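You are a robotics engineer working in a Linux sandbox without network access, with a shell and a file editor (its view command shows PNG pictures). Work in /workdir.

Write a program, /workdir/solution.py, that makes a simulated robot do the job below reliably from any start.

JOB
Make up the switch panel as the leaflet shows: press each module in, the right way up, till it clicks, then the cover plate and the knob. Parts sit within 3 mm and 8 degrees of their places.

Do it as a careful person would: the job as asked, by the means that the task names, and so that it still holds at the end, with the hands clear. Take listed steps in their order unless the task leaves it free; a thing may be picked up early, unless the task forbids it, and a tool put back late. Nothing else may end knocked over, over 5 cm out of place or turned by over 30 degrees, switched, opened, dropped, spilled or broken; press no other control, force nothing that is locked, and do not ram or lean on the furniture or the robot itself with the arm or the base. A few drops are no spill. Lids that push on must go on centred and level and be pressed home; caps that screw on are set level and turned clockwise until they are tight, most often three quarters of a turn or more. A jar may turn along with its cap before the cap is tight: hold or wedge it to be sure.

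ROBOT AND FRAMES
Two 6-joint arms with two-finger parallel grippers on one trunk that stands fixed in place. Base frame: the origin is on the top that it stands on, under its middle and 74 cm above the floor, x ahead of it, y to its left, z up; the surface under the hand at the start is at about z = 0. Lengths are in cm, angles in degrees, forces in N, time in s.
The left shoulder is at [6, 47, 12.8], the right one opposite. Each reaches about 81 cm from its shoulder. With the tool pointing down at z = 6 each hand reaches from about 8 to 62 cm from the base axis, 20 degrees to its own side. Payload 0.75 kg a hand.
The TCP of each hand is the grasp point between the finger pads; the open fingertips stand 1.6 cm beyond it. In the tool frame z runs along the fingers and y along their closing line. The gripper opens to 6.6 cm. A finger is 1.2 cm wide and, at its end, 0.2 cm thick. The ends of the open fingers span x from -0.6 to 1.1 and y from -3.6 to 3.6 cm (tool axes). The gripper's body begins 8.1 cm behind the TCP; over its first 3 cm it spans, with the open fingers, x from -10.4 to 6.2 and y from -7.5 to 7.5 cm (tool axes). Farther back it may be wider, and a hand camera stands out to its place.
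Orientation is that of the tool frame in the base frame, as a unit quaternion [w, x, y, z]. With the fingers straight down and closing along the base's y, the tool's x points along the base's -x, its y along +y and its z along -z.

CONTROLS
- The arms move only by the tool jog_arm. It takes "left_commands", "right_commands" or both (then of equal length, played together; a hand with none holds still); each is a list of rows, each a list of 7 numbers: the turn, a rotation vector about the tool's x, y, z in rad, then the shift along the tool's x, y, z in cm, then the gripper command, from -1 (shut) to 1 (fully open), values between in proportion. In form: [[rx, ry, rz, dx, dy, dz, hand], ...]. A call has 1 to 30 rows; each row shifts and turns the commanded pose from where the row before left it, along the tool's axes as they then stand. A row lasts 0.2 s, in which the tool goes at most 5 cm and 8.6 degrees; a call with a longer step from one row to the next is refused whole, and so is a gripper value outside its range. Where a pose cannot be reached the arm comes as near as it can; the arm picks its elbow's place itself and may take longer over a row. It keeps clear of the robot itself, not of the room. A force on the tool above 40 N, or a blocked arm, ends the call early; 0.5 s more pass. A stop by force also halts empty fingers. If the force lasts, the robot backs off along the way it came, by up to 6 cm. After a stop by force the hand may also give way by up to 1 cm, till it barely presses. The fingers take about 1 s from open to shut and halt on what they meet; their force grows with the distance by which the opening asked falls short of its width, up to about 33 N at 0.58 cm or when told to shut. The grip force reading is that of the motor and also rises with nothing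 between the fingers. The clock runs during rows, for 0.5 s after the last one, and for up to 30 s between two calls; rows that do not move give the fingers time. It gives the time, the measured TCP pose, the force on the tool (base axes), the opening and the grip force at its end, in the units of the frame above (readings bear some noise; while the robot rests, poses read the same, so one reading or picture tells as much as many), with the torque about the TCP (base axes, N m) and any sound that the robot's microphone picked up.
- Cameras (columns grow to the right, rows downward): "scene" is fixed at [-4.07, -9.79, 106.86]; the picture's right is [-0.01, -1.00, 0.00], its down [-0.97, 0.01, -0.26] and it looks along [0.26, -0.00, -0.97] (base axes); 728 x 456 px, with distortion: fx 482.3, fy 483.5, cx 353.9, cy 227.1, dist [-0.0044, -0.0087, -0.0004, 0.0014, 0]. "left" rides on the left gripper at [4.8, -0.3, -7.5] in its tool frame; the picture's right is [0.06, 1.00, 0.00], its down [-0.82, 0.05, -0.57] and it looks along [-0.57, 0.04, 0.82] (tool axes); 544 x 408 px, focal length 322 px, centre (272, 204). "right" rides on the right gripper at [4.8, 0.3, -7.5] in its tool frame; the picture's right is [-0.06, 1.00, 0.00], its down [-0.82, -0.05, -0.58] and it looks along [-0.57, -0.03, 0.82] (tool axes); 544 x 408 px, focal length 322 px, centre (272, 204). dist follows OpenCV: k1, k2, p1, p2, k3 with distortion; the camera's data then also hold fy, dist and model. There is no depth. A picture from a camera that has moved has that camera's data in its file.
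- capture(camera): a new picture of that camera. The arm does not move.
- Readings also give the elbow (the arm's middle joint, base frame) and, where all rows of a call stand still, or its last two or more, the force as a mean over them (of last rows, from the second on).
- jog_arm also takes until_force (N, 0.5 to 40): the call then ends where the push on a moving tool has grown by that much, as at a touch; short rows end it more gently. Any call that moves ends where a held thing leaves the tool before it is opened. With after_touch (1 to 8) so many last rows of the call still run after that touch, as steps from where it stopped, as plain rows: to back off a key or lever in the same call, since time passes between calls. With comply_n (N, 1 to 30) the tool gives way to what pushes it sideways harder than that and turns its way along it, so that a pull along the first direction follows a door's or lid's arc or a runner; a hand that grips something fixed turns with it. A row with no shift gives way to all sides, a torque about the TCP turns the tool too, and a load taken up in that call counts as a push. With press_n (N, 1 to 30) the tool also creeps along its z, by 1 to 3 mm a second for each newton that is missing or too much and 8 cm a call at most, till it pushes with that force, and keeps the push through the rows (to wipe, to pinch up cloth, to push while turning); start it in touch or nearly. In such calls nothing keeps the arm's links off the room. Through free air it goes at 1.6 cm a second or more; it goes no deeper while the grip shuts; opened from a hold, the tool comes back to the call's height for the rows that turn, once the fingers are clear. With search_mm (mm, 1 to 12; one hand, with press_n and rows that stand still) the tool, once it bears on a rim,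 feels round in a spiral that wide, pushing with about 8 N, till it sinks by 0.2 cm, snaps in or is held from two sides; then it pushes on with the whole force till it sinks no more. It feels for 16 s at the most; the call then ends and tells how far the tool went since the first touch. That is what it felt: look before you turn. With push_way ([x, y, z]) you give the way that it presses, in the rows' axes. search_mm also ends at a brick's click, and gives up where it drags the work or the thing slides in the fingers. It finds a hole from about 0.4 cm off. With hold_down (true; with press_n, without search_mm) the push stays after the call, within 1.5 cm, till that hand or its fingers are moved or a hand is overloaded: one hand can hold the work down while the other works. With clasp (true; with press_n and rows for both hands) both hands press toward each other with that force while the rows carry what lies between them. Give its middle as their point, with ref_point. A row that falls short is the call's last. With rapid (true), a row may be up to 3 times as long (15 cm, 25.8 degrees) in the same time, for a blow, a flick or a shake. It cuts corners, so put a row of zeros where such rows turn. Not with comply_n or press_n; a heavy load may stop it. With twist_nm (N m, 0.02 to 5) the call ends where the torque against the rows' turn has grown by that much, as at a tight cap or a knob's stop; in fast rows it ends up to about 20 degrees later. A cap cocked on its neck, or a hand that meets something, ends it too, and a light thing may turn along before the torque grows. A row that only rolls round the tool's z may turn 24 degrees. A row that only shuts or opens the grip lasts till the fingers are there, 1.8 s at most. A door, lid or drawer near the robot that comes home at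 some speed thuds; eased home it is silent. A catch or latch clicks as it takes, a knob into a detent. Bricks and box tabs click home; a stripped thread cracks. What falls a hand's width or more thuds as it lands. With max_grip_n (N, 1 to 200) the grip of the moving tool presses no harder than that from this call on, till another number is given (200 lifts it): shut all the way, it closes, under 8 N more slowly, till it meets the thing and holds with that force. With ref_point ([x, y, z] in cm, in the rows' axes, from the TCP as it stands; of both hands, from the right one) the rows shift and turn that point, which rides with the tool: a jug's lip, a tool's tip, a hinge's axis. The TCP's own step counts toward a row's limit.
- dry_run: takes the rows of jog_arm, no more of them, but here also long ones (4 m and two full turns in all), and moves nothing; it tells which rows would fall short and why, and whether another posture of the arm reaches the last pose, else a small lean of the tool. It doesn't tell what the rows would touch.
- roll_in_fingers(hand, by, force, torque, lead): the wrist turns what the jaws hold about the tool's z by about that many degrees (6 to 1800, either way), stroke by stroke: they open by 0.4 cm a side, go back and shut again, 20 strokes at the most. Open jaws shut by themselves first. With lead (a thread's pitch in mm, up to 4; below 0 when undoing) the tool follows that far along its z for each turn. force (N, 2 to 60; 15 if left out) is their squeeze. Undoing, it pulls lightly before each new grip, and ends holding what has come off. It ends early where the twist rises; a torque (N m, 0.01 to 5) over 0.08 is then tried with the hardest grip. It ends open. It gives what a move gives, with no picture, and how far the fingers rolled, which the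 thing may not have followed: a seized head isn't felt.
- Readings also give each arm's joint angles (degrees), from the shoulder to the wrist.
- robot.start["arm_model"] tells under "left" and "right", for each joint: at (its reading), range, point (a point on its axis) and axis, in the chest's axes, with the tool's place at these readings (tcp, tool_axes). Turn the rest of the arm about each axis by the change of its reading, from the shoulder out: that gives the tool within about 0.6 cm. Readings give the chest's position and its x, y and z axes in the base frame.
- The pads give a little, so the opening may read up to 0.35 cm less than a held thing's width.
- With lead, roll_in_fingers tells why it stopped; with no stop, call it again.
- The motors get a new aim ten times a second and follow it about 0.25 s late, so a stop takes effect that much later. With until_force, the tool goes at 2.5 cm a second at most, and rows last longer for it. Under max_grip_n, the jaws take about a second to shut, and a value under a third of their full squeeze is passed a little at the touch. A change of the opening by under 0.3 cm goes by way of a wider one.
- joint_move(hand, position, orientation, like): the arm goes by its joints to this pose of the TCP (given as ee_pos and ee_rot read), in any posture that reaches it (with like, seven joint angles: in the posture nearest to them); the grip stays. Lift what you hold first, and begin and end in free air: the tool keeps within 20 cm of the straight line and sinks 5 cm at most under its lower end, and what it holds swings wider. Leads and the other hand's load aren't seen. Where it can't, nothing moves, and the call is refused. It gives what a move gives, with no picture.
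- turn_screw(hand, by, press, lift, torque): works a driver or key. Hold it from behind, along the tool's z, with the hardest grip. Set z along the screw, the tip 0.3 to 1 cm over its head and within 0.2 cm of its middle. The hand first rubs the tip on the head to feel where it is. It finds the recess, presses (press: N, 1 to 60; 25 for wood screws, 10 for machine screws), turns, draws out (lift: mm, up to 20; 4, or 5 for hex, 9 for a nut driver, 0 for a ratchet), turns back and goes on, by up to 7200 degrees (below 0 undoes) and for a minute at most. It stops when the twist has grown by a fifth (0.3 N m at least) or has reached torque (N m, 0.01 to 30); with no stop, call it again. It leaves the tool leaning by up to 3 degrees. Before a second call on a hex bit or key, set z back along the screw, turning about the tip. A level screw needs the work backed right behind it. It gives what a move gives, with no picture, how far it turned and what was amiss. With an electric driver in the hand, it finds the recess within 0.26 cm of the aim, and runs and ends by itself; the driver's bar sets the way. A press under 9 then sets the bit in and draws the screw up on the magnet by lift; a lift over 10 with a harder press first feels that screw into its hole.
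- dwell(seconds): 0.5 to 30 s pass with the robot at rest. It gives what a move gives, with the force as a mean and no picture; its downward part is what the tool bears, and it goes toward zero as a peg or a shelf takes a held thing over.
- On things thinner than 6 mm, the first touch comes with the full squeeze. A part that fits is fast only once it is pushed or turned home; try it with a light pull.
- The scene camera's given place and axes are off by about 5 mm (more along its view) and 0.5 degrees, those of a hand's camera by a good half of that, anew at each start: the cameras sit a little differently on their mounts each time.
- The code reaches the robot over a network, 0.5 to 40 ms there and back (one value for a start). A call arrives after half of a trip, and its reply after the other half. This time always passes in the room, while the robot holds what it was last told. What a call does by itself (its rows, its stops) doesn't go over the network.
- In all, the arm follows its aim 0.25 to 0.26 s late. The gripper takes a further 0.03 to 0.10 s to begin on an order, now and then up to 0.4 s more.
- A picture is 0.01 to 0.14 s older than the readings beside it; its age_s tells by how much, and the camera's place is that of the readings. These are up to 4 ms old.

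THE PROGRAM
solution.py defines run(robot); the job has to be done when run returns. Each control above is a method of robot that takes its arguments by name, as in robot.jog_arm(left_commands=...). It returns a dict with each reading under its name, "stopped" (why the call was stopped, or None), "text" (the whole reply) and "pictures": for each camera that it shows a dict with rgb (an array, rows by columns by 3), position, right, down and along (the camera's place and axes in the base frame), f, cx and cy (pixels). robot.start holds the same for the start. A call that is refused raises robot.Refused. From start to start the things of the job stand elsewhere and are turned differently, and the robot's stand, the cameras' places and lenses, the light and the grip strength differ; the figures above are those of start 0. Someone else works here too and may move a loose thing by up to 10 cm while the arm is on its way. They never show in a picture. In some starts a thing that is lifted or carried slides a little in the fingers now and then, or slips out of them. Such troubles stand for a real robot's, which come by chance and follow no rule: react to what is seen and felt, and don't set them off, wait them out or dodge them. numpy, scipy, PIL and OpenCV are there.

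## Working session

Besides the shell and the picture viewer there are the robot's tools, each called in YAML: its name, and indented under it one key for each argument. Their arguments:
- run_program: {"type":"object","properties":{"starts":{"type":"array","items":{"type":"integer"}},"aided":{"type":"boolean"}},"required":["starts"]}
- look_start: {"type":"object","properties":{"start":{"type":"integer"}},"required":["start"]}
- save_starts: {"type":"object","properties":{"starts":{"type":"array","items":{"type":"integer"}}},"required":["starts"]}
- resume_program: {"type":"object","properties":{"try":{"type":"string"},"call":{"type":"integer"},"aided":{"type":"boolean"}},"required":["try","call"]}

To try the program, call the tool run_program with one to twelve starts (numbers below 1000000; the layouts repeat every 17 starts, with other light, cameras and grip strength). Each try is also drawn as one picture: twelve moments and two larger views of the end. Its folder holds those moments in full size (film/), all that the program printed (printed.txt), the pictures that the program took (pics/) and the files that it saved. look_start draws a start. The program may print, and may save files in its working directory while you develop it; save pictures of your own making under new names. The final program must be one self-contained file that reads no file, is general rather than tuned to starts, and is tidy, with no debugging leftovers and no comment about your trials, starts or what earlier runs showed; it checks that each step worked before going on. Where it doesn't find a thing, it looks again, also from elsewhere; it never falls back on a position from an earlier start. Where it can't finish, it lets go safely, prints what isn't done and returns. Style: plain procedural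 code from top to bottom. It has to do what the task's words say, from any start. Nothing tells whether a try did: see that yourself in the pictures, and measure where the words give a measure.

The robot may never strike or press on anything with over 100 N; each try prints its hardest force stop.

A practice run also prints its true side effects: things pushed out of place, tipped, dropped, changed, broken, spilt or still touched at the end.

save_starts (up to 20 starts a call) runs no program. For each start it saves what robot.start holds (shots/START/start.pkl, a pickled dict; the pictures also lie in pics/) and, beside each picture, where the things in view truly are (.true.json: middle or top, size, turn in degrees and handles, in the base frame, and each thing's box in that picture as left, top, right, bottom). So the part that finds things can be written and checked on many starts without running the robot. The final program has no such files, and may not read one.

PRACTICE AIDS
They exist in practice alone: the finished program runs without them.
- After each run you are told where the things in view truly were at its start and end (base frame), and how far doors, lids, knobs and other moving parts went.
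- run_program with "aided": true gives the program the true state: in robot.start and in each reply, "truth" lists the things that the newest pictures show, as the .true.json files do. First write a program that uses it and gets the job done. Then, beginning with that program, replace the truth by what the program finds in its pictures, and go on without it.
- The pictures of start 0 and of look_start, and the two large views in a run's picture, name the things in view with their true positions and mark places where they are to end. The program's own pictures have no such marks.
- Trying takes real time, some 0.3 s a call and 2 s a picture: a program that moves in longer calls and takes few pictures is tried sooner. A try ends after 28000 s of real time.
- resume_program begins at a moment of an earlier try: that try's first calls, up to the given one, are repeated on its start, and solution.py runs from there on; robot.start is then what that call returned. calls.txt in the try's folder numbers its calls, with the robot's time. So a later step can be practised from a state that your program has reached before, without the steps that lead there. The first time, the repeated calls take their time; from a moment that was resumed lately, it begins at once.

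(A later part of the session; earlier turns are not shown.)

```bash
cd /workdir && wc -l src/*.py harness.py && cat src/h_job.py
```

```text
    65 src/a_base.py
   106 src/b_parts.py
   470 src/c_vision.py
   215 src/d_arm.py
   171 src/e_room.py
   227 src/f_look.py
   199 src/f_search.py
   171 src/g_plan.py
   468 src/h_job.py
    43 harness.py
  2135 total

# ---------------------------------------------------------------- picking up and putting down

ROUGH = np.array([1.5, 1.5, 1.5, 0.12, 0.12, 0.2])


def still_holds(job, arm):
    """False once the part has left the fingers; where that happened is noted."""
    held = arm["held"]
    if held and arm["width"] < held["width"] - 0.9:
        trace("LOST", held["kind"], arm["width"], carry(true_tool(arm), TIP))
        job["lost"], arm["held"] = {"kind": held["kind"], "place": true_tool(arm) @ held["in_hand"]}, None
    return bool(arm["held"])


def agrees(part, planned):
    """Whether a part is as planned. If it looks the same in several turns, it is given the one nearest to the plan."""
    kind = part["kind"] if upright(part["place"]) else shape_of(part["kind"])
    step = {"knob": 5, "blank": 180, "amber": 180, "cover": 180}.get(kind, 360)
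    if not upright(part["place"]):
        step = {"knob": 5, "socket": 90}.get(kind, 180)
    part["place"] = min((part["place"] @ turned(z=turn) for turn in range(0, 360, step)),
                        key=lambda place: norm(gap(place, planned["place"])[:3]))
    same = kind == (planned["kind"] if upright(part["place"]) else shape_of(planned["kind"]))
    return same and norm(gap(part["place"], planned["place"])[:3]) < 15


def find_again(job, arm, planned, near):
    """The planned part as the hand's camera now shows it, or None if it isn't there like that."""
    view = look(arm)
    if not near:
        notice_parts(job, view, arm)
    old = next((part for part in job["parts"] if norm(place_of(part) - place_of(planned)) < 2.5), planned)
    part = track(view, old, 12 if near or "searched" in old else 30)
    job["parts"] = without(job["parts"], old)
    if part is None:
        if near:
            notice_parts(job, view, arm)
        return None
    if near and part["kind"] not in ("cover", "knob") and upright(part["place"]):
        kind, place, clear = read_face(view, shape_of(part["kind"]), part["place"])
        trace("face", kind, clear)
        if clear > 0.05:
            part.update(kind=kind, place=place, blur=0.03)
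    job["parts"].append(part)
    return part if agrees(part, planned) else None


def pick(job, arm, planned, grip):
    """Take hold of a part and lift it. False if the hand can't get there or the fingers miss it.

    If the part turns out to lie otherwise than planned, it is only noted as it is.
    """
    opening = grip["width"] + PLAY
    if not go_to(job, arm, hover(planned["place"] @ grip["tool"]), opening):
        return False
    part = find_again(job, arm, planned, False)
    if not part:
        return True
    tool = part["place"] @ grip["tool"]
    play = 0.6 if part["kind"] == "cover" else PLAY
    if strain(arm, tool) + crowding(job, arm, obstacles(job, but=part), tool, grip["width"] + play) == np.inf:
        return norm(gap(part["place"], planned["place"])[3:]) > 0.3
    if not glide(arm, over(tool), 2.0):
        return False
    part = find_again(job, arm, part, True)
    if not part:
        return True
    tool = part["place"] @ grip["tool"]
    if settle(arm, over(tool), TIP, 2 * ROUGH) and glide(arm, tool, 1.0):
        settle(arm, tool, TIP, ROUGH * (1, 1, 1, 1, 1, 0.5))
    miss = carry(inverse(tool) @ true_tool(arm), TIP) - TIP
    trace("grasp", miss)
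    if max(abs(miss) / (0.5, 0.5, 0.35)) > 1:
        return False
    set_opening(arm, 0)
    trace("width", arm["width"], grip["width"])
    if not -0.6 < arm["width"] - grip["width"] < 0.2:
        set_opening(arm, opening)
        job["parts"], job["lost"] = without(job["parts"], part), part
        return False
    in_hand = inverse(true_tool(arm)) @ part["place"]
    in_hand[:3, :3], in_hand[1, 3] = inverse(grip["tool"])[:3, :3], 0
    arm["held"] = dict(part, in_hand=in_hand, width=grip["width"], known=upright(part["place"]))
    job["parts"], job["looked"] = without(job["parts"], part), []
    if rise(arm) and still_holds(job, arm):
        see_held(arm, look(arm))
    return True


def let_go(arm, play):
    set_opening(arm, arm["held"]["width"] + play)
    arm["held"] = None


def put_down(job, arm, place):
    """Put the held part on the table. False if the hand can't get there."""
    held = arm["held"]
    planned = place @ inverse(held["in_hand"])
    if not go_to(job, arm, hover(planned)):
        return False
    view = look(arm)
    see_held(arm, view)
    notice_parts(job, view, arm)
    tool = place @ inverse(held["in_hand"])
    if norm(gap(tool, planned)[:3]) > 8 or any(norm(place_of(part) - place[:3, 3]) < 5 for part in job["parts"]):
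        return True
    if not (glide(arm, over(tool), 2.0) and glide(arm, over(tool, 0.6), 1.0)):
        return False
    dip(arm, true_tool(arm)[2, 3] - tool[2, 3] + 0.3)
    if still_holds(job, arm):
        let_go(arm, PLAY)
        job["upset"] |= place[2, 2] < 0.99
        if upright(place):
            place = resting(held["kind"], turned(z=heading(place)), *place_of(dict(held, place=place))[:2])
        job["parts"].append({"kind": held["kind"], "place": place, "blur": 0.1 if held["known"] else 1.0})
        if rise(arm):
            notice_parts(job, look(arm), arm)
    return True


# ---------------------------------------------------------------- setting in and pressing home


def sight_target(job, arm, target, sunk=False):
    """Where a pose on the frame lies as the hand's camera now shows it; None if panel or held part don't show."""
    if not still_holds(job, arm):
        return None
    view, held = look(arm), arm["held"]
    if not see_held(arm, view, sunk):
        return None
    return see_panel(job, view, target, held["kind"], [true_tool(arm) @ held["in_hand"]])


def line_up(job, arm, step, target):
    """Hold the part over its target so that the shoulder alone can lower it in. Gives the target as seen, or None."""
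    held, goal = arm["held"], None
    planned = held["in_hand"]
    for attempt in range(6):
        goal = sight_target(job, arm, target)
        if goal is None or norm(gap(held["in_hand"], planned)[:3]) > 8:
            return None
        entering = goal @ moved(z=step["entry"]) @ inverse(held["in_hand"])
        ready = swung(arm, entering, step["over"] - step["entry"])
        miss = gap(true_tool(arm) @ held["in_hand"], ready @ held["in_hand"])
        trace("miss", miss)
        if max(abs(miss) / step["tolerance"]) < 1.4:
            break
        if norm(miss[3:]) > 0.6 and not glide(arm, ready, 1.2):
            return None
        if not settle(arm, ready, held["in_hand"][:3, 3], step["tolerance"]):
            return None
    return goal


def set_in(job, arm, step, target):
    """Lower the held part into its place and let go of it. False if it doesn't go in."""
    held, ends = arm["held"], np.array([(0, 0, 0), step["top"]])
    tool = job["frame"] @ target @ moved(z=step["release"]) @ inverse(held["in_hand"])
    goal = line_up(job, arm, step, target) if go_to(job, arm, hover(tool)) else None
    for leeway in (0, 0, 0.2 * (held["width"] > 2.3)):
        if goal is None:
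            break
        dip(arm, (inverse(goal) @ true_tool(arm) @ held["in_hand"])[2, 3] - step["release"] + 0.1)
        goal = sight_target(job, arm, target, sunk=True)
        if goal is not None:
            miss = carry(inverse(goal) @ true_tool(arm) @ held["in_hand"], ends) - ends
            trace("lowered", miss.ravel(), six(inverse(goal) @ true_tool(arm) @ held["in_hand"])[:3])
            if abs(miss[:, :2]).max() > 0.45:
                break
            if miss[0, 2] < step["caught"] + leeway:
                let_go(arm, 0.6)
                return True
    return False


def see_set(job, view, step, target):
    """The target and the pose of the part that has been set in there, as a picture shows them.

    The pose is None if the part doesn't show there, or has tipped over. Of a module that is home only the face shows.
    """
    kind, goal = step["kind"], job["frame"] @ target
    seen = see_panel(job, view, target, kind, [goal, goal @ moved(z=step["entry"])])
    goal = goal if seen is None else seen
    if "slot" in step:
        (plate, paint), *marks = FACES[kind]
        fit = fit_edges(view, [(plate[-4:] * (1.03, 1.015, 1), paint), *marks], goal, goal @ moved(z=FACE_HEIGHT),
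                        (0.5, 0.5, 0.7, 0.06, 0.06, 0.08), reaches=(5, 4, 3, 2))
        trace("home", fit["share"], six(inverse(goal) @ fit["place"]))
        if fit["share"] > 0.78:
            return goal, fit["place"]
    tilts = {"cover": ((0, 0, 0), (0, 3, 0), (0, -3, 0)), "knob": ((0, 0, 0),)}.get(kind, ((0, 0, 0), (7, 0, 0), (-7, 0, 0)))
    slack = (2, 2, 0.01 if kind == "knob" else 2, *2 * [0.4 if kind == "cover" else 0.1], 0.5)
    fit = best_of([fit_edges(view, FACES[kind], goal @ pose(tilt, (0, 0, z)), goal, slack)
                   for z in np.linspace(0, step["entry"], 5) for tilt in tilts], "share")
    trace("lies", fit["share"], six(inverse(goal) @ fit["place"]))
    return goal, fit["place"] if fit["share"] > (0.68 if "slot" in step else 0.55) else None


def press(arm, spot, opening, forces, slides=()):
    """Press straight down on a spot with the fingertips, harder and harder till something snaps.

    The fingertips then rub through the given slides, with the last force.
    """
    tool, snaps = true_tool(arm), arm["sounds"].count("snap")
    tool[:3, 3] += spot + (0, 0, 0.6) - carry(tool, TIP)
    down = (-tool[2, :3]).tolist()
    going = (set_opening(arm, opening) and glide(arm, moved(z=RISE - 0.6) @ tool, 2.0) and glide(arm, tool, 1.0)
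             and settle(arm, tool, TIP, ROUGH * (2, 2, 2, 1, 1, 1.5)))
    for force in forces:
        if going and arm["sounds"].count("snap") == snaps:
            going = send(arm, [arm["aim"]] * 7, press_n=force, push_way=down)
            trace("press", force, carry(true_tool(arm), TIP) - spot)
    if going and len(slides):
        arm["aim"], touching = resting_aim(arm), true_tool(arm)
        follow(arm, [moved(*slide) @ touching for slide in slides], press_n=forces[-1], push_way=down)
        trace("rubbed", carry(true_tool(arm), TIP) - spot)
    arm["aim"] = arm["q"].copy()
    glide(arm, moved(z=RISE + 1) @ true_tool(arm), 1.5, 0.0)
    reset_aim(arm)


def come_over(job, step, target, opening):
    """Bring the hand that can best press on a part over its place. Gives the arm and its pose at the part, or None twice."""
    for attempt in range(3):
        arm, tool = press_pose(job, carry(job["frame"] @ target, step["top"]), step["spread"])
        if arm is None or go_to(job, arm, hover(tool), opening):
            return arm, tool
        job["failed"].append(tool)
    return None, None


def press_home(job, step, target):
    """Press a part that has been set in till it has snapped and sits flush. False if it doesn't, or isn't there.

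    A cover plate that rides on the modules is first slid off them.
    """
    kind, presses, misses = step["kind"], 0, 0
    for attempt in range(10):
        arm, tool = come_over(job, step, target, 5)
        if arm is None or misses == 3:
            break
        view = look(arm)
        goal, place = see_set(job, view, step, target)
        if place is None:
            misses += 1
            job["failed"] += [tool, tool]
            continue
        offset = inverse(goal) @ place
        if offset[2, 3] < (0.8 if kind == "knob" else 0.25) and "snap" in job["sounds"]:
            return True
        if presses and "slot" in step:
            seen, turn, clear = read_face(view, shape_of(kind), place)
            if clear > 0.1 and not agrees({"kind": seen, "place": turn}, {"kind": kind, "place": place}):
                break
        if presses == 4:
            if offset[2, 3] < 0.15:
                return True
            break
        if kind == "cover" and carry(offset, np.vstack(BODIES[kind]) * (1, 1, 0))[:, 2].max() > 0.7:
            back = (goal - place)[:3, 3] * (1, 1, 0)
            slides = [back * share for share in (0.3, 0.6, 1)] + list(back + np.tile(disc(0.3, 0, count=10), (2, 1)))
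            press(arm, carry(place, step["top"]), 0, (3, 4), slides)
        else:
            presses += 1
            forces = (8, 14, 20, 26, 30, 30) if "slot" in step else (8, 14, 18)
            press(arm, carry(place, step["top"]), step["spread"], forces)
    job["lost"] = {"kind": kind, "place": job["frame"] @ target}
    return False


def press_again(job, steps):
    """A pop tells that a catch has let go, which doesn't show: press all that is in once more, till none pops."""
    for attempt in range(4):
        if not job["popped"] and "pop" not in job["sounds"]:
            return True
        job["popped"] = False
        job["sounds"].clear()
        for step in [step for step in steps if step["done"] and not (step["kind"] == "regulator" and steps[-1]["done"])]:
            arm, _ = come_over(job, step, step["targets"][0], step["spread"])
            if arm:
                press(arm, carry(job["frame"] @ step["targets"][0], step["top"]), step["spread"], (12, 18))
    return False


# ---------------------------------------------------------------- the job

TRIES = 24


def list_steps(job):
    """For each part in turn: its targets on the frame, the spot to press on, and how exactly to line it up.

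    The heights over the target tell where it is lined up (over), where it meets its place (entry),
    how far it is lowered (release) and how far it must have come to be let go (caught).
    """
    steps = []
    for slot in job["slots"]:
        turns = (0, 180) if slot["kind"] in ("blank", "amber") else (0,)
        top = SOLIDS[slot["kind"]][2 if slot["kind"] in ("plain", "red", "amber") else 1][0][:, 2].max()
        steps.append({"kind": slot["kind"], "slot": slot, "targets": [seat(slot) @ turned(z=turn) for turn in turns],
                      "over": 3.8, "entry": 2.5, "caught": 1.65, "release": 1.4 if slot["kind"] in WIDE else 1.2,
                      "clear": 1.4, "top": (0.2 * (slot["kind"] == "red"), 0, top),
                      "tolerance": np.array([1.2, 1.2, 1.0, 0.06, 0.06, 0.25])})
    steps.append({"kind": "cover", "targets": [np.eye(4), turned(z=180)],
                  "over": 2.2, "entry": 0.85, "caught": 1.8, "release": 0.95, "clear": 2.2, "top": (0, 0, 0.8),
                  "tolerance": np.array([0.6, 0.6, 0.25, 0.05, 0.05, 0.25])})
    regulator = next(seat(slot) for slot in job["slots"] if slot["kind"] == "regulator") @ moved(z=FACE_HEIGHT)
    steps.append({"kind": "knob", "targets": [regulator @ turned(z=turn) for turn in range(0, 360, 30)],
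                  "over": 1.9, "entry": 1.1, "caught": 0.85, "release": 0.45, "clear": 0.7, "top": (0, 0, 1.6),
                  "tolerance": np.array([1.5, 1.5, 20, 0.04, 0.04, 0.25])})
    return [dict(step, done=False, tries=0, spread=2.0 * (step["kind"] == "regulator")) for step in steps]


def astray(job, part):
    """Whether a loose part lies on its side, or on the panel."""
    x, y, _ = carry(inverse(job["frame"]), place_of(part))
    return part["kind"] != "cover" and (not upright(part["place"]) or abs(x) < 12.5 and abs(y) < 10)


def choose_move(job, step):
    """The next move for the held part, else for a part that has gone astray, else for a part of the step's kind."""
    goals = [job["frame"] @ target @ moved(z=step["clear"]) for target in step["targets"]]
    if any(covers({"kind": step["kind"], "place": goals[0]}, part) for part in job["parts"] if "searched" in part and part["kind"] != "cover"):
        goals = []
    for arm in job["arms"]:
        if arm["held"]:
            wanted = goals and arm["held"]["known"] and arm["held"]["kind"] == step["kind"]
            return wanted and best_plan(job, [arm["held"]], goals, arm) or best_plan(job, [arm["held"]], [], arm)
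    strays = [part for part in job["parts"] if astray(job, part) and still_loose(job, part["kind"])]
    fitting = [part for part in job["parts"] if goals and part["kind"] == step["kind"] and not astray(job, part)]
    return step["tries"] < TRIES / 2 and best_plan(job, strays, []) or best_plan(job, fitting, goals)


def fallen_in(job, step):
    """The target over which a loose part of the step's kind lies, ready to be pressed; None if there is none."""
    corners = np.vstack(BODIES[step["kind"]])
    for part, target in itertools.product(job["parts"], step["targets"]):
        goal = {"kind": step["kind"], "place": job["frame"] @ target}
        if covers(goal, part) and agrees(part, goal) and abs(carry(part["place"] - goal["place"], corners)[:, :2]).max() < 0.8:
            job["parts"] = without(job["parts"], part)
            return target
    return None


def make_move(job, step, move):
    """Pick a part up, put it down or set it in. Gives its target once it has been set in, else None."""
    arm, grip, part = move["arm"], move["grip"], move["part"]
    trace("plan", part["kind"], move["cost"], arm["hand"], "held" if arm["held"] else part["place"][:2, 3], grip["width"],
          six(grip["tool"] @ turned(y=180)), move["end"][:3, 3], move["goal"])
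    if not arm["held"]:
        if not pick(job, arm, part, grip):
            job["failed"].append(part["place"] @ grip["tool"])
    elif move["goal"] is None:
        if not put_down(job, arm, move["end"]):
            job["failed"].append(move["end"] @ grip["tool"])
    elif set_in(job, arm, step, step["targets"][move["goal"]]):
        return step["targets"][move["goal"]]
    else:
        job["failed"].append(move["end"] @ grip["tool"])
    return None


def do_step(job, step):
    """Fetch a part of the step's kind, set it in and press it home. False if that doesn't come off."""
    job["looked"], step["tries"] = [], 0
    while step["tries"] < TRIES:
        holding = any([still_holds(job, arm) for arm in job["arms"]])
        job["popped"] |= "pop" in job["sounds"]
        job["sounds"].clear()
        if job["lost"]:
            find_lost(job)
        move = choose_move(job, step)
        target = make_move(job, step, move) if move else fallen_in(job, step)
        if not move and target is None:
            if holding or not look_further(job, step["kind"]):
                return False
            continue
        step["tries"] += 1
        if target is not None and press_home(job, step, target):
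            job["upset"] = any(astray(job, part) for part in job["parts"])
            return True
    return False


def find_frame(job):
    """Find the panel's frame and the leaflet, and calibrate both arms on the frame. Gives the view from above, or None.

    What the arms hide is seen with the arms elsewhere. A place where the hands' cameras show no frame is struck off.
    """
    view, wrong = look_from_above(job), []
    for swing in (0, 45, -45, 0):
        for arm in job["arms"]:
            aside = pose((0, 0, arm["side"] * swing), shoulder(arm) * (1, 1, 0)) @ pose((0, 180, 0), (25, 0, 27))
            near = drawn_in(arm, true_tool(arm), 25, 27)
            follow(arm, sweep(arm, true_tool(arm), near) + sweep(arm, near, aside))
        view = patched(look_from_above(job), view)
        score, frame = match_plate(masked(view, wrong, 0), FRAME_TOP, frame_weights, range(-141, -38, 3))
        fit = fit_edges(view, SOLIDS["frame"][:1], frame, frame, (0.01, 0.01, 3, 1, 1, 0.01), reaches=(4, 3, 2))
        trace("frame", score, fit["share"], six(fit["place"]))
        if score > 0.2 and fit["share"] > 0.6:
            job.update(frame=fit["place"], frame_in_scene=fit["place"], leaflet=find_leaflet(view, fit["place"]))
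            for arm in job["arms"]:
                calibrate(job, arm)
            if any(arm["sightings"] for arm in job["arms"]):
                return view
            wrong.append(carry(frame, slab(*FRAME_HALF, 0)))
    return None


def begin(robot):
    """Find the panel, calibrate both arms on it and note the loose parts. None if the panel doesn't show."""
    sounds = []
    job = {"robot": robot, "arms": [make_arm(robot, hand, sounds) for hand in ("left", "right")], "sounds": sounds,
           "slots": [dict(slot, home=False) for slot in leaflet_slots()], "cover_home": False, "parts": [], "rests": [],
           "frame": np.eye(4), "frame_in_scene": np.eye(4), "failed": [], "looked": [], "searched": [], "lost": None,
           "fell": None, "upset": False, "popped": False}
    for arm in job["arms"]:
        reset_aim(arm)
    view = find_frame(job)
    if view is None:
        return None
    for arm in job["arms"]:
        if len(arm["sightings"]) < 5:
            calibrate(job, arm)
        trace("errors", arm["errors"], six(job["frame"]))
    job["leaflet"], view["place"] = scene_error(job) @ job["leaflet"], scene_error(job) @ view["place"]
    find_cover(job, view)
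    notice_parts(job, view)
    survey(job)
    while cover_missing(job) and look_further(job, "cover"):
        pass
    return job


def finish(job):
    """Put down what is still held and draw both hands back."""
    for arm in job["arms"]:
        for attempt in range(4):
            move = still_holds(job, arm) and best_plan(job, [arm["held"]], [], arm)
            if move and not put_down(job, arm, move["end"]):
                job["failed"].append(move["end"] @ move["grip"]["tool"])
    for arm in job["arms"]:
        park(job, arm)


def run(robot):
    job = begin(robot)
    if job is None:
        print("Nothing is done: the panel's frame was not found.")
        return
    steps, fast = list_steps(job), True
    for stage in (steps[:-2], steps[-2:-1], steps[-1:]):
        for step in stage + stage:
            if not step["done"]:
                trace("STEP", step["kind"])
                step["done"] = do_step(job, step)
                step.get("slot", {})["home"] = step["done"]
        job["cover_home"] = steps[-2]["done"]
        fast = press_again(job, steps)
        if not all(step["done"] for step in stage):
            break
    finish(job)
    undone = [step["kind"] for step in steps if not step["done"]]
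    if undone:
        print("Not done:", ", ".join(undone))
    if not fast:
        print("A catch keeps letting go; not all parts may be fast.")
```

```bash
cd /workdir && cat src/f_look.py src/f_search.py
```

```text
# ---------------------------------------------------------------- looking


def look(arm):
    """A new picture from the hand's camera, with the fingers blanked out."""
    picture = listen(arm["sounds"], arm["robot"].capture(camera=arm["hand"]))["pictures"][arm["hand"]]
    view = make_view(picture, true_camera(arm, arm["q"], arm["errors"]))
    margin = 4 if len(arm["sightings"]) > 3 else 14
    return masked(view, [carry(true_tool(arm), finger) for finger in fingers(arm["width"])], margin)


def panel_solids(job):
    """The frame with what is in it so far."""
    faces = [(carry(seat(slot), points), paint) for slot in job["slots"] if slot["home"]
             for points, paint in FACES[slot["kind"]]]
    if job["cover_home"]:
        return SOLIDS["cover"] + [(points, paint) for points, paint in faces if SHADE[paint] < 1]
    holes = [hole for hole, slot in zip(SOLIDS["frame"][1:], job["slots"]) if not slot["home"]]
    return SOLIDS["frame"][:1] + holes + faces


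def viewpoints(job, arm, count):
    """Tool poses that look at the frame and together tell most about the errors of the arm."""
    bodies, centre, options = obstacles(job), job["frame"][:3, 3], []
    x, y, _ = centre - shoulder(arm)
    for distance, roll, (tilt, bearing) in itertools.product(
            (19, 27), range(-150, 151, 50), [(0, 0), (20, 0), (35, 0), (45, 0), (22, 90), (22, -90), (15, 180), (35, 45), (35, -45)]):
        tool = turned(z=np.degrees(np.arctan2(y, x)) + bearing) @ turned(y=180 - tilt) @ turned(z=bearing + roll)
        ray = carry(tool, (-0.42, 0, 0.91))
        tool[:3, 3] = centre - distance * ray - carry(tool, arm["mount"][:3, 3])
        q = angles(arm, tool)
        if ray[2] < -0.55 and tool[2, 3] > CARRY_HEIGHT and in_range(q, 5) and room_for(arm, bodies, tool, finger_skin(6.6)) > 4:
            seen = inverse(true_camera(arm, q, np.zeros(12))) @ job["frame"]
            slopes = [gap(true_camera(arm, q, step) @ seen, job["frame"]) * 100 for step in np.eye(12) * 0.01]
            slopes = np.vstack([slopes, np.eye(6)[2:]]).T / SIGHTING_NOISE[:, None]
            options.append((tool, slopes.T @ slopes, q[5]))
    known, chosen = np.diag(np.r_[ERROR_SIZES, FRAME_DOUBT] ** -2.0), []
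    while options and len(chosen) < count:
        chosen.append(options.pop(int(np.argmax([np.linalg.slogdet(known + told)[1] for _, told, _ in options]))))
        known = known + chosen[-1][1]
    return [tool for tool, _, _ in sorted(chosen, key=lambda option: option[2])]


ERROR_SIZES = np.array([0.7, 0.7, 0.7, 2, 2, 2, 0.3, 0.3, 0.3, 0.3, 0.3, 0.3])
FRAME_DOUBT = np.array([1.5, 1.5, 1.5, 0.05])
SIGHTING_NOISE = np.array([0.12, 0.12, 0.1, 0.04, 0.04, 0.04])


def solve_errors(job):
    """Errors of both arms, and the frame's pose, that agree best with all sightings of the frame."""
    def frame(values):
        return moved(*values[25:]) @ job["frame_in_scene"] @ turned(z=values[24])

    def misses(values):
        result = [values / np.r_[ERROR_SIZES, ERROR_SIZES, FRAME_DOUBT]]
        for arm, errors in zip(job["arms"], (values[:12], values[12:24])):
            result += [gap(true_camera(arm, q, errors) @ seen, frame(values)) / SIGHTING_NOISE for q, seen in arm["sightings"]]
        return np.concatenate(result)

    found = least_squares(misses, np.r_[job["arms"][0]["errors"], job["arms"][1]["errors"], six(
        inverse(job["frame_in_scene"]) @ job["frame"])[2], gap(job["frame"], job["frame_in_scene"])[3:]],
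        loss="soft_l1", f_scale=2, max_nfev=12).x
    job["arms"][0]["errors"], job["arms"][1]["errors"], job["frame"] = found[:12], found[12:24], frame(found)


def sight_frame(job, arm, view, q):
    """Add the frame's pose in a picture, taken at the joint readings q, to the arm's sightings. False if it doesn't show.

    The slots look alike, so the fit is also tried a slot or two to either side.
    """
    frame, solids = job["frame"], panel_solids(job)
    view["place"] = true_camera(arm, q, arm["errors"])
    starts = [frame @ pose((0, 0, yaw), (0, 0, z)) for yaw in range(-9, 10, 3) for z in (-1.5, 0, 1.5)]
    start = best_shift(view, solids, starts, 100 if len(arm["sightings"]) < 3 else 24)
    fit = best_of([fit_edges(view, solids, frame, frame, (9, 9, 9, 5, 5, 5), start @ moved(x=slots * PITCH),
                             (10, 8, 6, 4, 3, 2, 2)) for slots in range(-2, 3)], "share")
    trace("sighting", arm["hand"], fit["share"], gap(fit["place"], frame))
    if fit["share"] > 0.83:
        arm["sightings"].append((q, inverse(view["place"]) @ fit["place"]))
        solve_errors(job)
    return fit["share"] > 0.83


def calibrate(job, arm):
    """Learn how far the joint readings and the camera's mount are off, by looking at the frame from several sides."""
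    missed = []
    for tool in viewpoints(job, arm, 7):
        if go_to(job, arm, tool):
            view = look(arm)
            if not sight_frame(job, arm, view, arm["q"]):
                missed.append((view, arm["q"]))
    for view, q in missed:
        sight_frame(job, arm, view, q)


def notice_parts(job, view, arm=None):
    """Bring the list of loose parts up to date with a picture."""
    hulls = fixture_hulls(job) + [hull for other in job["arms"] if arm and other is not arm for hull in arm_hulls(other)]
    kept = [part for part in job["parts"] if part["kind"] == "cover" or "searched" in part]
    hulls += [part_hull(part["kind"], part["place"]) for part in kept]
    if arm and arm["held"]:
        hulls.append(part_hull(arm["held"]["kind"], true_tool(arm) @ arm["held"]["in_hand"]))
    table = masked(view, hulls, 2)
    found = find_parts(view, table, job["upset"])
    for old in [part for part in job["parts"] if part["kind"] != "cover" and "searched" not in part]:
        new = min(found, key=lambda part: norm(place_of(part) - place_of(old)), default=None)
        apart = norm(place_of(new) - place_of(old)) if new else np.inf
        if apart < 2.5:
            if old["blur"] < 0.7 * new["blur"] and (apart < 1.2 or new["shown"] < 0.97):
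                found = without(found, new)
                kept.append(old)
        else:
            around = carry(inverse(view["place"]), place_of(old) + disc(2.5, 0))
            plain_to_see = around[:, 2].min() > 3 and sample(table["free"], pixels(view, around)[None]).min() > 0.99
            if not plain_to_see or norm(around.mean(0)) / view["f"] > (0.4 if arm is None else 0.09):
                kept.append(old)
    job["parts"] = kept + found


def scene_error(job):
    """The shift from where the scene camera shows things to where the hands find them."""
    return moved(*gap(job["frame"], job["frame_in_scene"])[3:])


def look_from_above(job):
    """A new picture from the scene camera, with the arms blanked out."""
    picture = listen(job["sounds"], job["robot"].capture(camera="scene"))["pictures"]["scene"]
    view = make_view(picture, scene_error(job) @ given_place(picture))
    return masked(view, [hull for arm in job["arms"] for hull in arm_hulls(arm)], 2)


def cover_missing(job):
    return not job["cover_home"] and not any(part["kind"] == "cover" for part in job["parts"])


def find_cover(job, view):
    """Bring the place of the loose cover plate up to date with a picture. At first it lies on a rest.

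    Its bars may have been taken for other parts before; these are struck off.
    """
    panel = carry(job["frame"], block((-10.4, 10.4), (-7.8, 7.8), (-FRAME_TOP, 1.3)))
    score, place = match_plate(masked(view, [panel], 1), 2.4, cover_weights, range(-180, 0, 3))
    place = place @ moved(z=-0.8)
    fit = fit_edges(view, SOLIDS["cover"], place, place, (0.1, 0.1, 3, 1, 1, 0.05), reaches=(4, 3, 2))
    place, share = fit["place"], fit["share"]
    trace("cover", score, share, six(place))
    if score > 0.3 and share > 0.6:
        job["rests"] = job["rests"] or [moved(z=-place[2, 3]) @ place]
        if norm((place - job["rests"][0])[:2, 3]) > 9:
            place[2, 3] = 0
        cover = {"kind": "cover", "place": place, "blur": 0.25}
        job["parts"] = [part for part in job["parts"] if part["kind"] != "cover" and ("searched" in part or not covers(cover, part))]
        job["parts"].append(cover)


def survey(job, swing=0):
    """Draw both arms aside and note all loose parts that show from above."""
    for arm in job["arms"]:
        park(job, arm, swing)
    view = look_from_above(job)
    if not job["cover_home"] and not any(part["kind"] == "cover" and "searched" in part for part in job["parts"]):
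        find_cover(job, view)
    notice_parts(job, view)
    trace("parts", [(part["kind"], *part["place"][:2, 3].round().tolist()) for part in job["parts"]])


def see_panel(job, view, target, kind, places):
    """Where a target on the frame shows in a picture, past a part at any of these places; None if it doesn't."""
    view = masked(view, [np.vstack([carry(place, body) for place in places]) for body in BODIES[kind]], 4)
    solids, near = panel_solids(job), job["frame"] @ moved(*target[:2, 3])
    fit = fit_edges(view, solids, job["frame"], near, (0.3, 0.3, 0.5, 0.3, 0.3, 0.2),
                    best_shift(view, solids, [job["frame"]], 12), (6, 4, 3, 2, 2))
    trace("panel", fit["share"], gap(fit["place"] @ inverse(job["frame"]) @ near, near))
    return fit["place"] @ target if fit["share"] > 0.4 else None


def see_held(arm, view, sunk=False):
    """Bring the pose of the held part in the fingers up to date. False if it doesn't show there.

    It is taken to be where it was first seen, unless it fits clearly better as it may have slid or turned since.
    """
    held, tool = arm["held"], true_tool(arm)
    solids, pivot = (FACES if sunk else SOLIDS)[held["kind"]], tool @ moved(TIP[0], 0, 0.8)
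    if held["kind"] != "cover":
        view, solids = unmasked(view), creased(solids)
    first = "first_seen" not in held
    expected, loose = tool @ held["in_hand" if first else "first_seen"], (1, 3, 1, 0.4, 0.15, 0.4)
    if first:
        kept = fit_edges(view, solids, expected, pivot, (0.5, 0.3, 0.5, 0.15, 0.15, 0.1), reaches=(7, 5, 3, 2, 2))
    else:
        kept = fit_edges(view, solids, expected, pivot, (0.3, 0.3, 0.3, 0.03, 0.03, 0.03), reaches=(3, 2, 2))
    slid = fit_edges(view, solids, expected, pivot, loose)
    if max(kept["share"], slid["share"]) < 0.75:
        for pitch in range(-70, 71, 10):
            starts = [pivot @ pose((0, pitch, 0), (0, 0, z)) @ inverse(pivot) @ expected for z in (-0.8, -0.4, 0, 0.4, 0.9)]
            slid = best_of([slid, fit_edges(view, solids, best_shift(view, solids, starts, 28), pivot, loose)])
        slid = best_of([slid, fit_edges(view, solids, slid["place"], pivot, loose, reaches=(4, 3, 2))])
    fit = slid if slid["share"] > 0.6 and slid["support"] > 1.15 * kept["support"] + 2 else kept
    trace("held" if fit is kept else "SLID", kept["share"], slid["share"], six(inverse(pivot) @ fit["place"] @ inverse(expected) @ pivot))
    held["in_hand"] = inverse(tool) @ fit["place"]
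    if first or fit is slid:
        held["first_seen"] = held["in_hand"]
    return fit["share"] > 0.4


def look_at(job, spot, count=1, distance=24):
    """Note the loose parts round a spot with the hands' cameras, from so many sides. Gives the pictures."""
    bodies, options, views = obstacles(job), [], []
    for arm, tilt, roll in itertools.product(job["arms"], (0, 20, 40), range(-135, 136, 45)):
        x, y, _ = spot - shoulder(arm)
        tool = turned(z=np.degrees(np.arctan2(y, x))) @ turned(y=180 - tilt) @ turned(z=roll)
        ray = carry(tool, (-0.35, 0, 0.94))
        tool[:3, 3] = spot - distance * ray - carry(tool, arm["mount"][:3, 3])
        if tool[2, 3] > CARRY_HEIGHT and in_range(angles(arm, tool), 5) and room_for(arm, bodies, tool, finger_skin(FULL_OPENING)) > 2:
            options.append((ray[2] + np.hypot(x, y) / 100 + abs(roll) / 2000, arm, tool, spot - distance * ray))
    for attempt in range(count + 2):
        options.sort(key=lambda option: option[0] + sum(max(0, 0.6 - norm(option[3] - view["place"][:3, 3]) / distance)
                                                        for view in views))
        if options and len(views) < count:
            _, arm, tool, _ = options.pop(0)
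            if go_to(job, arm, tool, FULL_OPENING):
                views.append(look(arm))
                if cover_missing(job):
                    find_cover(job, views[-1])
                notice_parts(job, views[-1], arm)
    return views

# ---------------------------------------------------------------- searching for a part that has fallen and may lie anyhow

SEARCH_REACH = 9.0


def upward_ways(count):
    """So many directions, spread evenly over the upper half of a sphere."""
    z, around = (np.arange(count) + 0.5) / count, np.arange(count) * 2.39996
    return np.stack([np.sqrt(1 - z * z) * np.cos(around), np.sqrt(1 - z * z) * np.sin(around), z], 1)


def wire(shape, spacing):
    """Points along a shape's edges, from its middle, and the way that the edge runs at each."""
    half, uprights = half_width(shape), []
    if shape == "cover":
        rings = [slab(10.37, 7.77, 0.8), slab(9.08, 2.33, 0.8, y=ROW_Y), slab(9.08, 2.33, 0.8, y=-ROW_Y)]
    elif shape == "knob":
        rings = [disc(1.165, z, count=12) for z in (0, 1.55)]
    else:
        rings = [slab(half - 0.15, 1.78, 0.1)] + [slab(half - 0.04, 2.23, z) for z in (BODY_HEIGHT, FACE_HEIGHT)]
        uprights = [*zip(rings[0], rings[0] + (0, 0, BODY_HEIGHT - 0.1)), *zip(*rings[1:])]
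    points, ways = [], []
    for start, end in [edge for ring in rings for edge in zip(ring, np.roll(ring, 1, 0))] + uprights:
        count = max(1, round(norm(end - start) / spacing))
        points += [start + (end - start) * (index + 0.5) / count for index in range(count)]
        ways += count * [(end - start) / norm(end - start)]
    return np.array(points) - middle(shape), np.array(ways)


def edge_planes(view, points, blur):
    """For points of the world: how clear an edge shows there, and the normal of the plane through it and the camera."""
    grey = cv2.GaussianBlur(np.log(view["smooth"][..., :2].mean(2) + 20), (0, 0), 0.7)
    slope = (cv2.Sobel(grey, cv2.CV_32F, 1, 0) + 1j * cv2.Sobel(grey, cv2.CV_32F, 0, 1)) / 8
    doubled = slope ** 2 / (abs(slope) ** 2 + 0.012 ** 2) * view["strange"]
    doubled = cv2.GaussianBlur(np.dstack([doubled.real, doubled.imag]).astype(np.float32), (0, 0), blur)
    local = carry(inverse(view["place"]), points)
    real, imaginary = np.moveaxis(sample(doubled, pixels(view, local)), -1, 0)
    angle = np.arctan2(imaginary, real) / 2
    normals = np.cross(local, np.stack([-np.sin(angle), np.cos(angle), 0 * angle], -1)) @ view["place"][:3, :3].T
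    normals /= np.linalg.norm(normals, axis=-1, keepdims=True)
    return np.minimum(np.hypot(real, imaginary) * max(2, blur), 1), normals.astype(np.float32)


def likely_places(views, bodies, shape, spot, count):
    """Poses round a spot in which the shape's edges run through free space where two or more pictures show edges."""
    step, turn_step = (0.6, 5) if shape == "cover" else (0.3, 12)
    points, runs = wire(shape, 3 * step)
    margin, ways = int(np.linalg.norm(points, axis=1).max() / step) + 1, upward_ways(64).astype(np.float32)
    side = np.arange(-SEARCH_REACH - margin * step, SEARCH_REACH + margin * step, step)
    grid = np.stack(np.meshgrid(np.arange(0, 12.6, step), side + spot[1], side + spot[0], indexing="ij")[::-1], -1)
    room = np.array([distances(bodies, level.reshape(-1, 3)) for level in grid]).reshape(grid.shape[:3])
    seen = [edge_planes(view, grid.reshape(-1, len(side), 3), 0.5 * step * view["f"] / norm(view["place"][:3, 3] - spot))
            for view in views]
    votes = []
    for way in ways:
        each = np.array([clear * np.maximum(0, 1 - (normals @ way / 0.3) ** 2) for clear, normals in seen])
        pairs = np.maximum(0, each.sum(0) ** 2 - (each ** 2).sum(0)).reshape(room.shape) * (room > 0.25)
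        votes.append(np.pad((70 * np.sqrt(pairs)).astype(np.uint16), ((margin, margin), (0, 0), (0, 0))))
    ups = upward_ways(20000 // turn_step ** 2)
    turns = [turned(z=np.degrees(np.arctan2(y, x))) @ turned(y=np.degrees(np.arccos(z))) @ turned(z=roll)
             for x, y, z in (ups[ups[:, 2] > 0.7] if shape == "cover" else np.vstack([ups, -ups]))
             for roll in range(0, 1 if shape == "knob" else 180, turn_step)]
    inner = np.s_[:int(9 / step), margin:-margin, margin:-margin]
    best, which = np.zeros(room[inner].shape, np.uint16), np.zeros(room[inner].shape, int)
    for index, turn in enumerate(turns):
        total = np.zeros_like(best)
        for (x, y, z), way in zip(np.round(carry(turn, points) / step).astype(int) + margin, abs(carry(turn, runs) @ ways.T).argmax(1)):
            total += votes[way][z:z + len(best), y:y + best.shape[1], x:x + best.shape[2]]
        which[total > best] = index
        np.maximum(best, total, out=best)
    order = np.argsort(best * (room[inner] > 0.1), axis=None)[:-20000:-1]
    chosen = []
    for centre, index in zip(grid[inner].reshape(-1, 3)[order], which.ravel()[order]):
        place = moved(*centre) @ turns[index]
        near = [other for other in chosen if norm(other[:3, 3] - centre) < 7 * step]
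        if len(near) < 4 and all(norm(other[:3, 3] - centre) > 3 * step or other[:3, 2] @ place[:3, 2] < 0.8 for other in near):
            chosen.append(place)
        if len(chosen) == count:
            break
    return [place @ moved(*-middle(shape)) for place in chosen]


def fit_views(views, kind, place):
    """A part near this pose that lays its outlines on the edges of several pictures at once."""
    for reaches in ((7, 5), (4, 3), (3, 2), (2, 2)):
        centre, slack = moved(*carry(place, middle(kind))), np.array([1, 1, 1, 0.04, 0.04, 0.04]) * reaches[0]
        fits = [fit_edges(view, faceted(kind), place, centre, slack, reaches=reaches) for view in views]
        supports = [max(fit["support"], 0) + 0.01 for fit in fits]
        step = np.average([six(inverse(centre) @ fit["place"] @ inverse(place) @ centre) for fit in fits], 0, supports)
        place = centre @ pose(step[:3], step[3:]) @ inverse(centre) @ place
    shares = [fit["share"] for fit in fits if fit["share"]]
    return {"kind": kind, "place": place, "support": sum(supports), "share": np.mean(shares) if len(shares) > 2 else 0.0}


def aligned(job, view):
    """The view with its camera's place corrected by the panel, and a map of the pixels that are off the panel's own edges."""
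    fit = fit_edges(view, panel_solids(job), job["frame"], job["frame"], (0.3, 0.3, 0.5, 0.3, 0.3, 0.2), reaches=(6, 4, 3, 2))
    view = dict(view, place=job["frame"] @ inverse(fit["place"]) @ view["place"]) if fit["share"] > 0.5 else view
    strange = view["free"].copy()
    for points, _ in panel_solids(job):
        at = np.clip(world_pixels(view, carry(job["frame"], points)), -4000, 4000)
        cv2.polylines(strange, [cv2.convexHull(np.round(at).astype(np.int32))], True, 0, 5)
    return dict(view, strange=strange)


def covers(one, other):
    """Whether the other part's middle lies in or at the one; a cover plate stands for itself only."""
    if other["kind"] == "cover":
        return one["kind"] == "cover"
    return distances(faces_of([part_hull(one["kind"], one["place"])]), place_of(other)[None])[0] < 1


def sift(job, views, shape, spot):
    """The parts that several pictures show near a spot: any of this shape, and those that are noted there but in doubt."""
    sure = [part for part in job["parts"] if part["kind"] == "cover" != shape or upright(part["place"]) and part["blur"] < 0.12]
    bodies, centre = obstacles(dict(job, parts=sure)), moved(*middle(shape))
    fits = [fit_views(views, shape, place) for place in likely_places(views, bodies, shape, spot, 200)]
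    fits += [fit_views(views, shape, fit["place"] @ centre @ pose(turn) @ inverse(centre))
             for fit in sorted(fits, key=lambda fit: -fit["support"])[:5]
             for turn in Rotation.create_group("O").as_rotvec(degrees=True)]
    fits += [fit_views(views, part["kind"], part["place"]) for part in job["parts"]
             if part["kind"] != "cover" and norm(place_of(part) - spot) < 15]
    found = []
    for fit in sorted(fits, key=lambda fit: -fit["support"]):
        points = carry(fit["place"], wire(fit["kind"], 0.9)[0] + middle(fit["kind"]))
        borne = -1.6 < min(distances(bodies, points).min(), points[:, 2].min()) < 1.2
        if fit["share"] > 0.7 and borne and not any(covers(other, fit) for other in found):
            found.append(fit)
    return [fit for fit in found if fit["kind"] == "cover" or not any(covers(fit, part) for part in sure)]


def search(job, spot, kind):
    """Look from four sides for a part of this kind near a spot. What shows there takes the place of what was in doubt."""
    views = [aligned(job, view) for view in look_at(job, spot, 4, 30 if kind == "cover" else 24)]
    if len(views) < 3:
        return
    found = sift(job, views, shape_of(kind), spot)
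    job["parts"] = [part for part in job["parts"] if part["blur"] < 0.3 or norm(place_of(part) - spot) > 15]
    for part in found:
        if part["kind"] not in ("cover", "knob") and upright(part["place"]):
            part["kind"], part["place"], _ = max((read_face(view, shape_of(part["kind"]), part["place"]) for view in views),
                                                 key=lambda reading: reading[2])
        trace("FOUND", part["kind"], part["support"], part["share"], place_of(part), six(part["place"])[:3])
        job["parts"] = [other for other in job["parts"] if not covers(part, other)] + [dict(part, blur=0.05, searched=True)]


def panel_spots(job):
    return list(carry(job["frame"], block((-5, 5), (-4, 4), (0,))))


def is_new(looks, how, where):
    """Whether a look isn't on a list of those taken; it is then put on it."""
    new = not any(how == earlier and norm(where - there) < 3 for earlier, there in looks)
    looks += new * [(how, where)]
    return new


def look_further(job, kind):
    """Take the next look for a part of this kind. False once all have been taken.

    The first is from above; then come near looks at the parts that may have been mistaken, looks from above
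    with the arms elsewhere, near looks all over the table, and searches on the panel and on the table.
    """
    job["upset"] |= len(job["looked"]) > 0
    alike = [part for part in job["parts"] if shape_of(part["kind"]) == shape_of(kind) and part["blur"] > 0.04]
    doubtful = sorted(alike, key=lambda part: -part["blur"]) + [part for part in job["parts"] if part["blur"] > 0.1]
    origin = job["frame"][:3, 3] if job["fell"] is None else job["fell"]
    grid = sorted(block(range(-6, 51, 14), range(-56, 57, 14), (1.5,)), key=lambda spot: norm(spot - origin))
    looks = [(survey, 0)] + [(look_at, place_of(part)) for part in doubtful if "cover" not in (kind, part["kind"])]
    for how, where in looks + [(survey, 45), (survey, -45)] + [(look_at, spot) for spot in grid]:
        if is_new(job["looked"], how, where):
            trace("LOOK FURTHER", kind, how.__name__, where)
            how(job, where)
            return True
    for spot in panel_spots(job) + [spot for spot in grid if norm(spot - origin) < 42]:
        if is_new(job["searched"], shape_of(kind), spot):
            trace("LOOK FURTHER", kind, "search", spot)
            search(job, spot, kind)
            return True
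    return False


def still_loose(job, kind):
    """How many parts of this kind's shape are not yet in their places."""
    kinds = [slot["kind"] for slot in job["slots"] if not slot["home"]] + ["knob"] + ["cover"] * (not job["cover_home"])
    return sum(shape_of(other) == shape_of(kind) for other in kinds)


def find_lost(job):
    """Look for a part that has left the fingers or isn't where it was let go, and make sure that it isn't on the panel."""
    kind, spot = job["lost"]["kind"], place_of(job["lost"]) * (1, 1, 0) + (0, 0, 3.5)
    job.update(lost=None, upset=True, fell=spot, looked=[], searched=[])
    survey(job)
    search(job, spot, kind)
    for spot in panel_spots(job):
        noted = sum(shape_of(part["kind"]) == shape_of(kind) and part["blur"] < 0.4 for part in job["parts"])
        if noted < still_loose(job, kind) and is_new(job["searched"], shape_of(kind), spot):
            search(job, spot, kind)
```

```bash
cd /workdir && ls runs | tail -15 && awk '{split($1,a,":"); print}' runs/037_start228/trace.txt | head -5; grep -n "STEP" runs/037_start228/trace.txt | head -30
```

```text
032_start109
032_start110
032_start111
037_start100
037_start202
037_start203
037_start207
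037_start210
037_start223
037_start228
037_start232
037_start235
037_start259
037_start267
037_start274
   6   10.0 frame 0.54 0.99 [  0.    -0.   -89.78  27.68  -9.48   5.15]
   9   20.6 sighting left 0.97 [ 1.77 -1.2   0.35  0.65 -0.03  0.03]
  11   24.9 sighting left 1.00 [ 0.69  0.54 -0.76  0.   -0.15  0.18]
  13   30.0 sighting left 1.00 [ 0.4  -0.61  0.23  0.31  0.56 -0.48]
  15   34.3 sighting left 0.95 [ 0.16 -0.11  0.07  0.05  0.02  0.02]
21:  40  102.4 STEP plain
50:  73  154.1 STEP plain
77: 107  208.3 STEP plain
293: 417  957.5 STEP plain
313: 439  988.5 STEP red
345: 478 1046.7 STEP blank
372: 513 1100.0 STEP regulator
405: 560 1181.4 STEP charger
432: 591 1232.5 STEP amber
462: 626 1287.4 STEP red
494: 661 1342.5 STEP socket
521: 689 1378.7 STEP red
565: 741 1438.8 STEP socket
598: 786 1515.4 STEP plain
```

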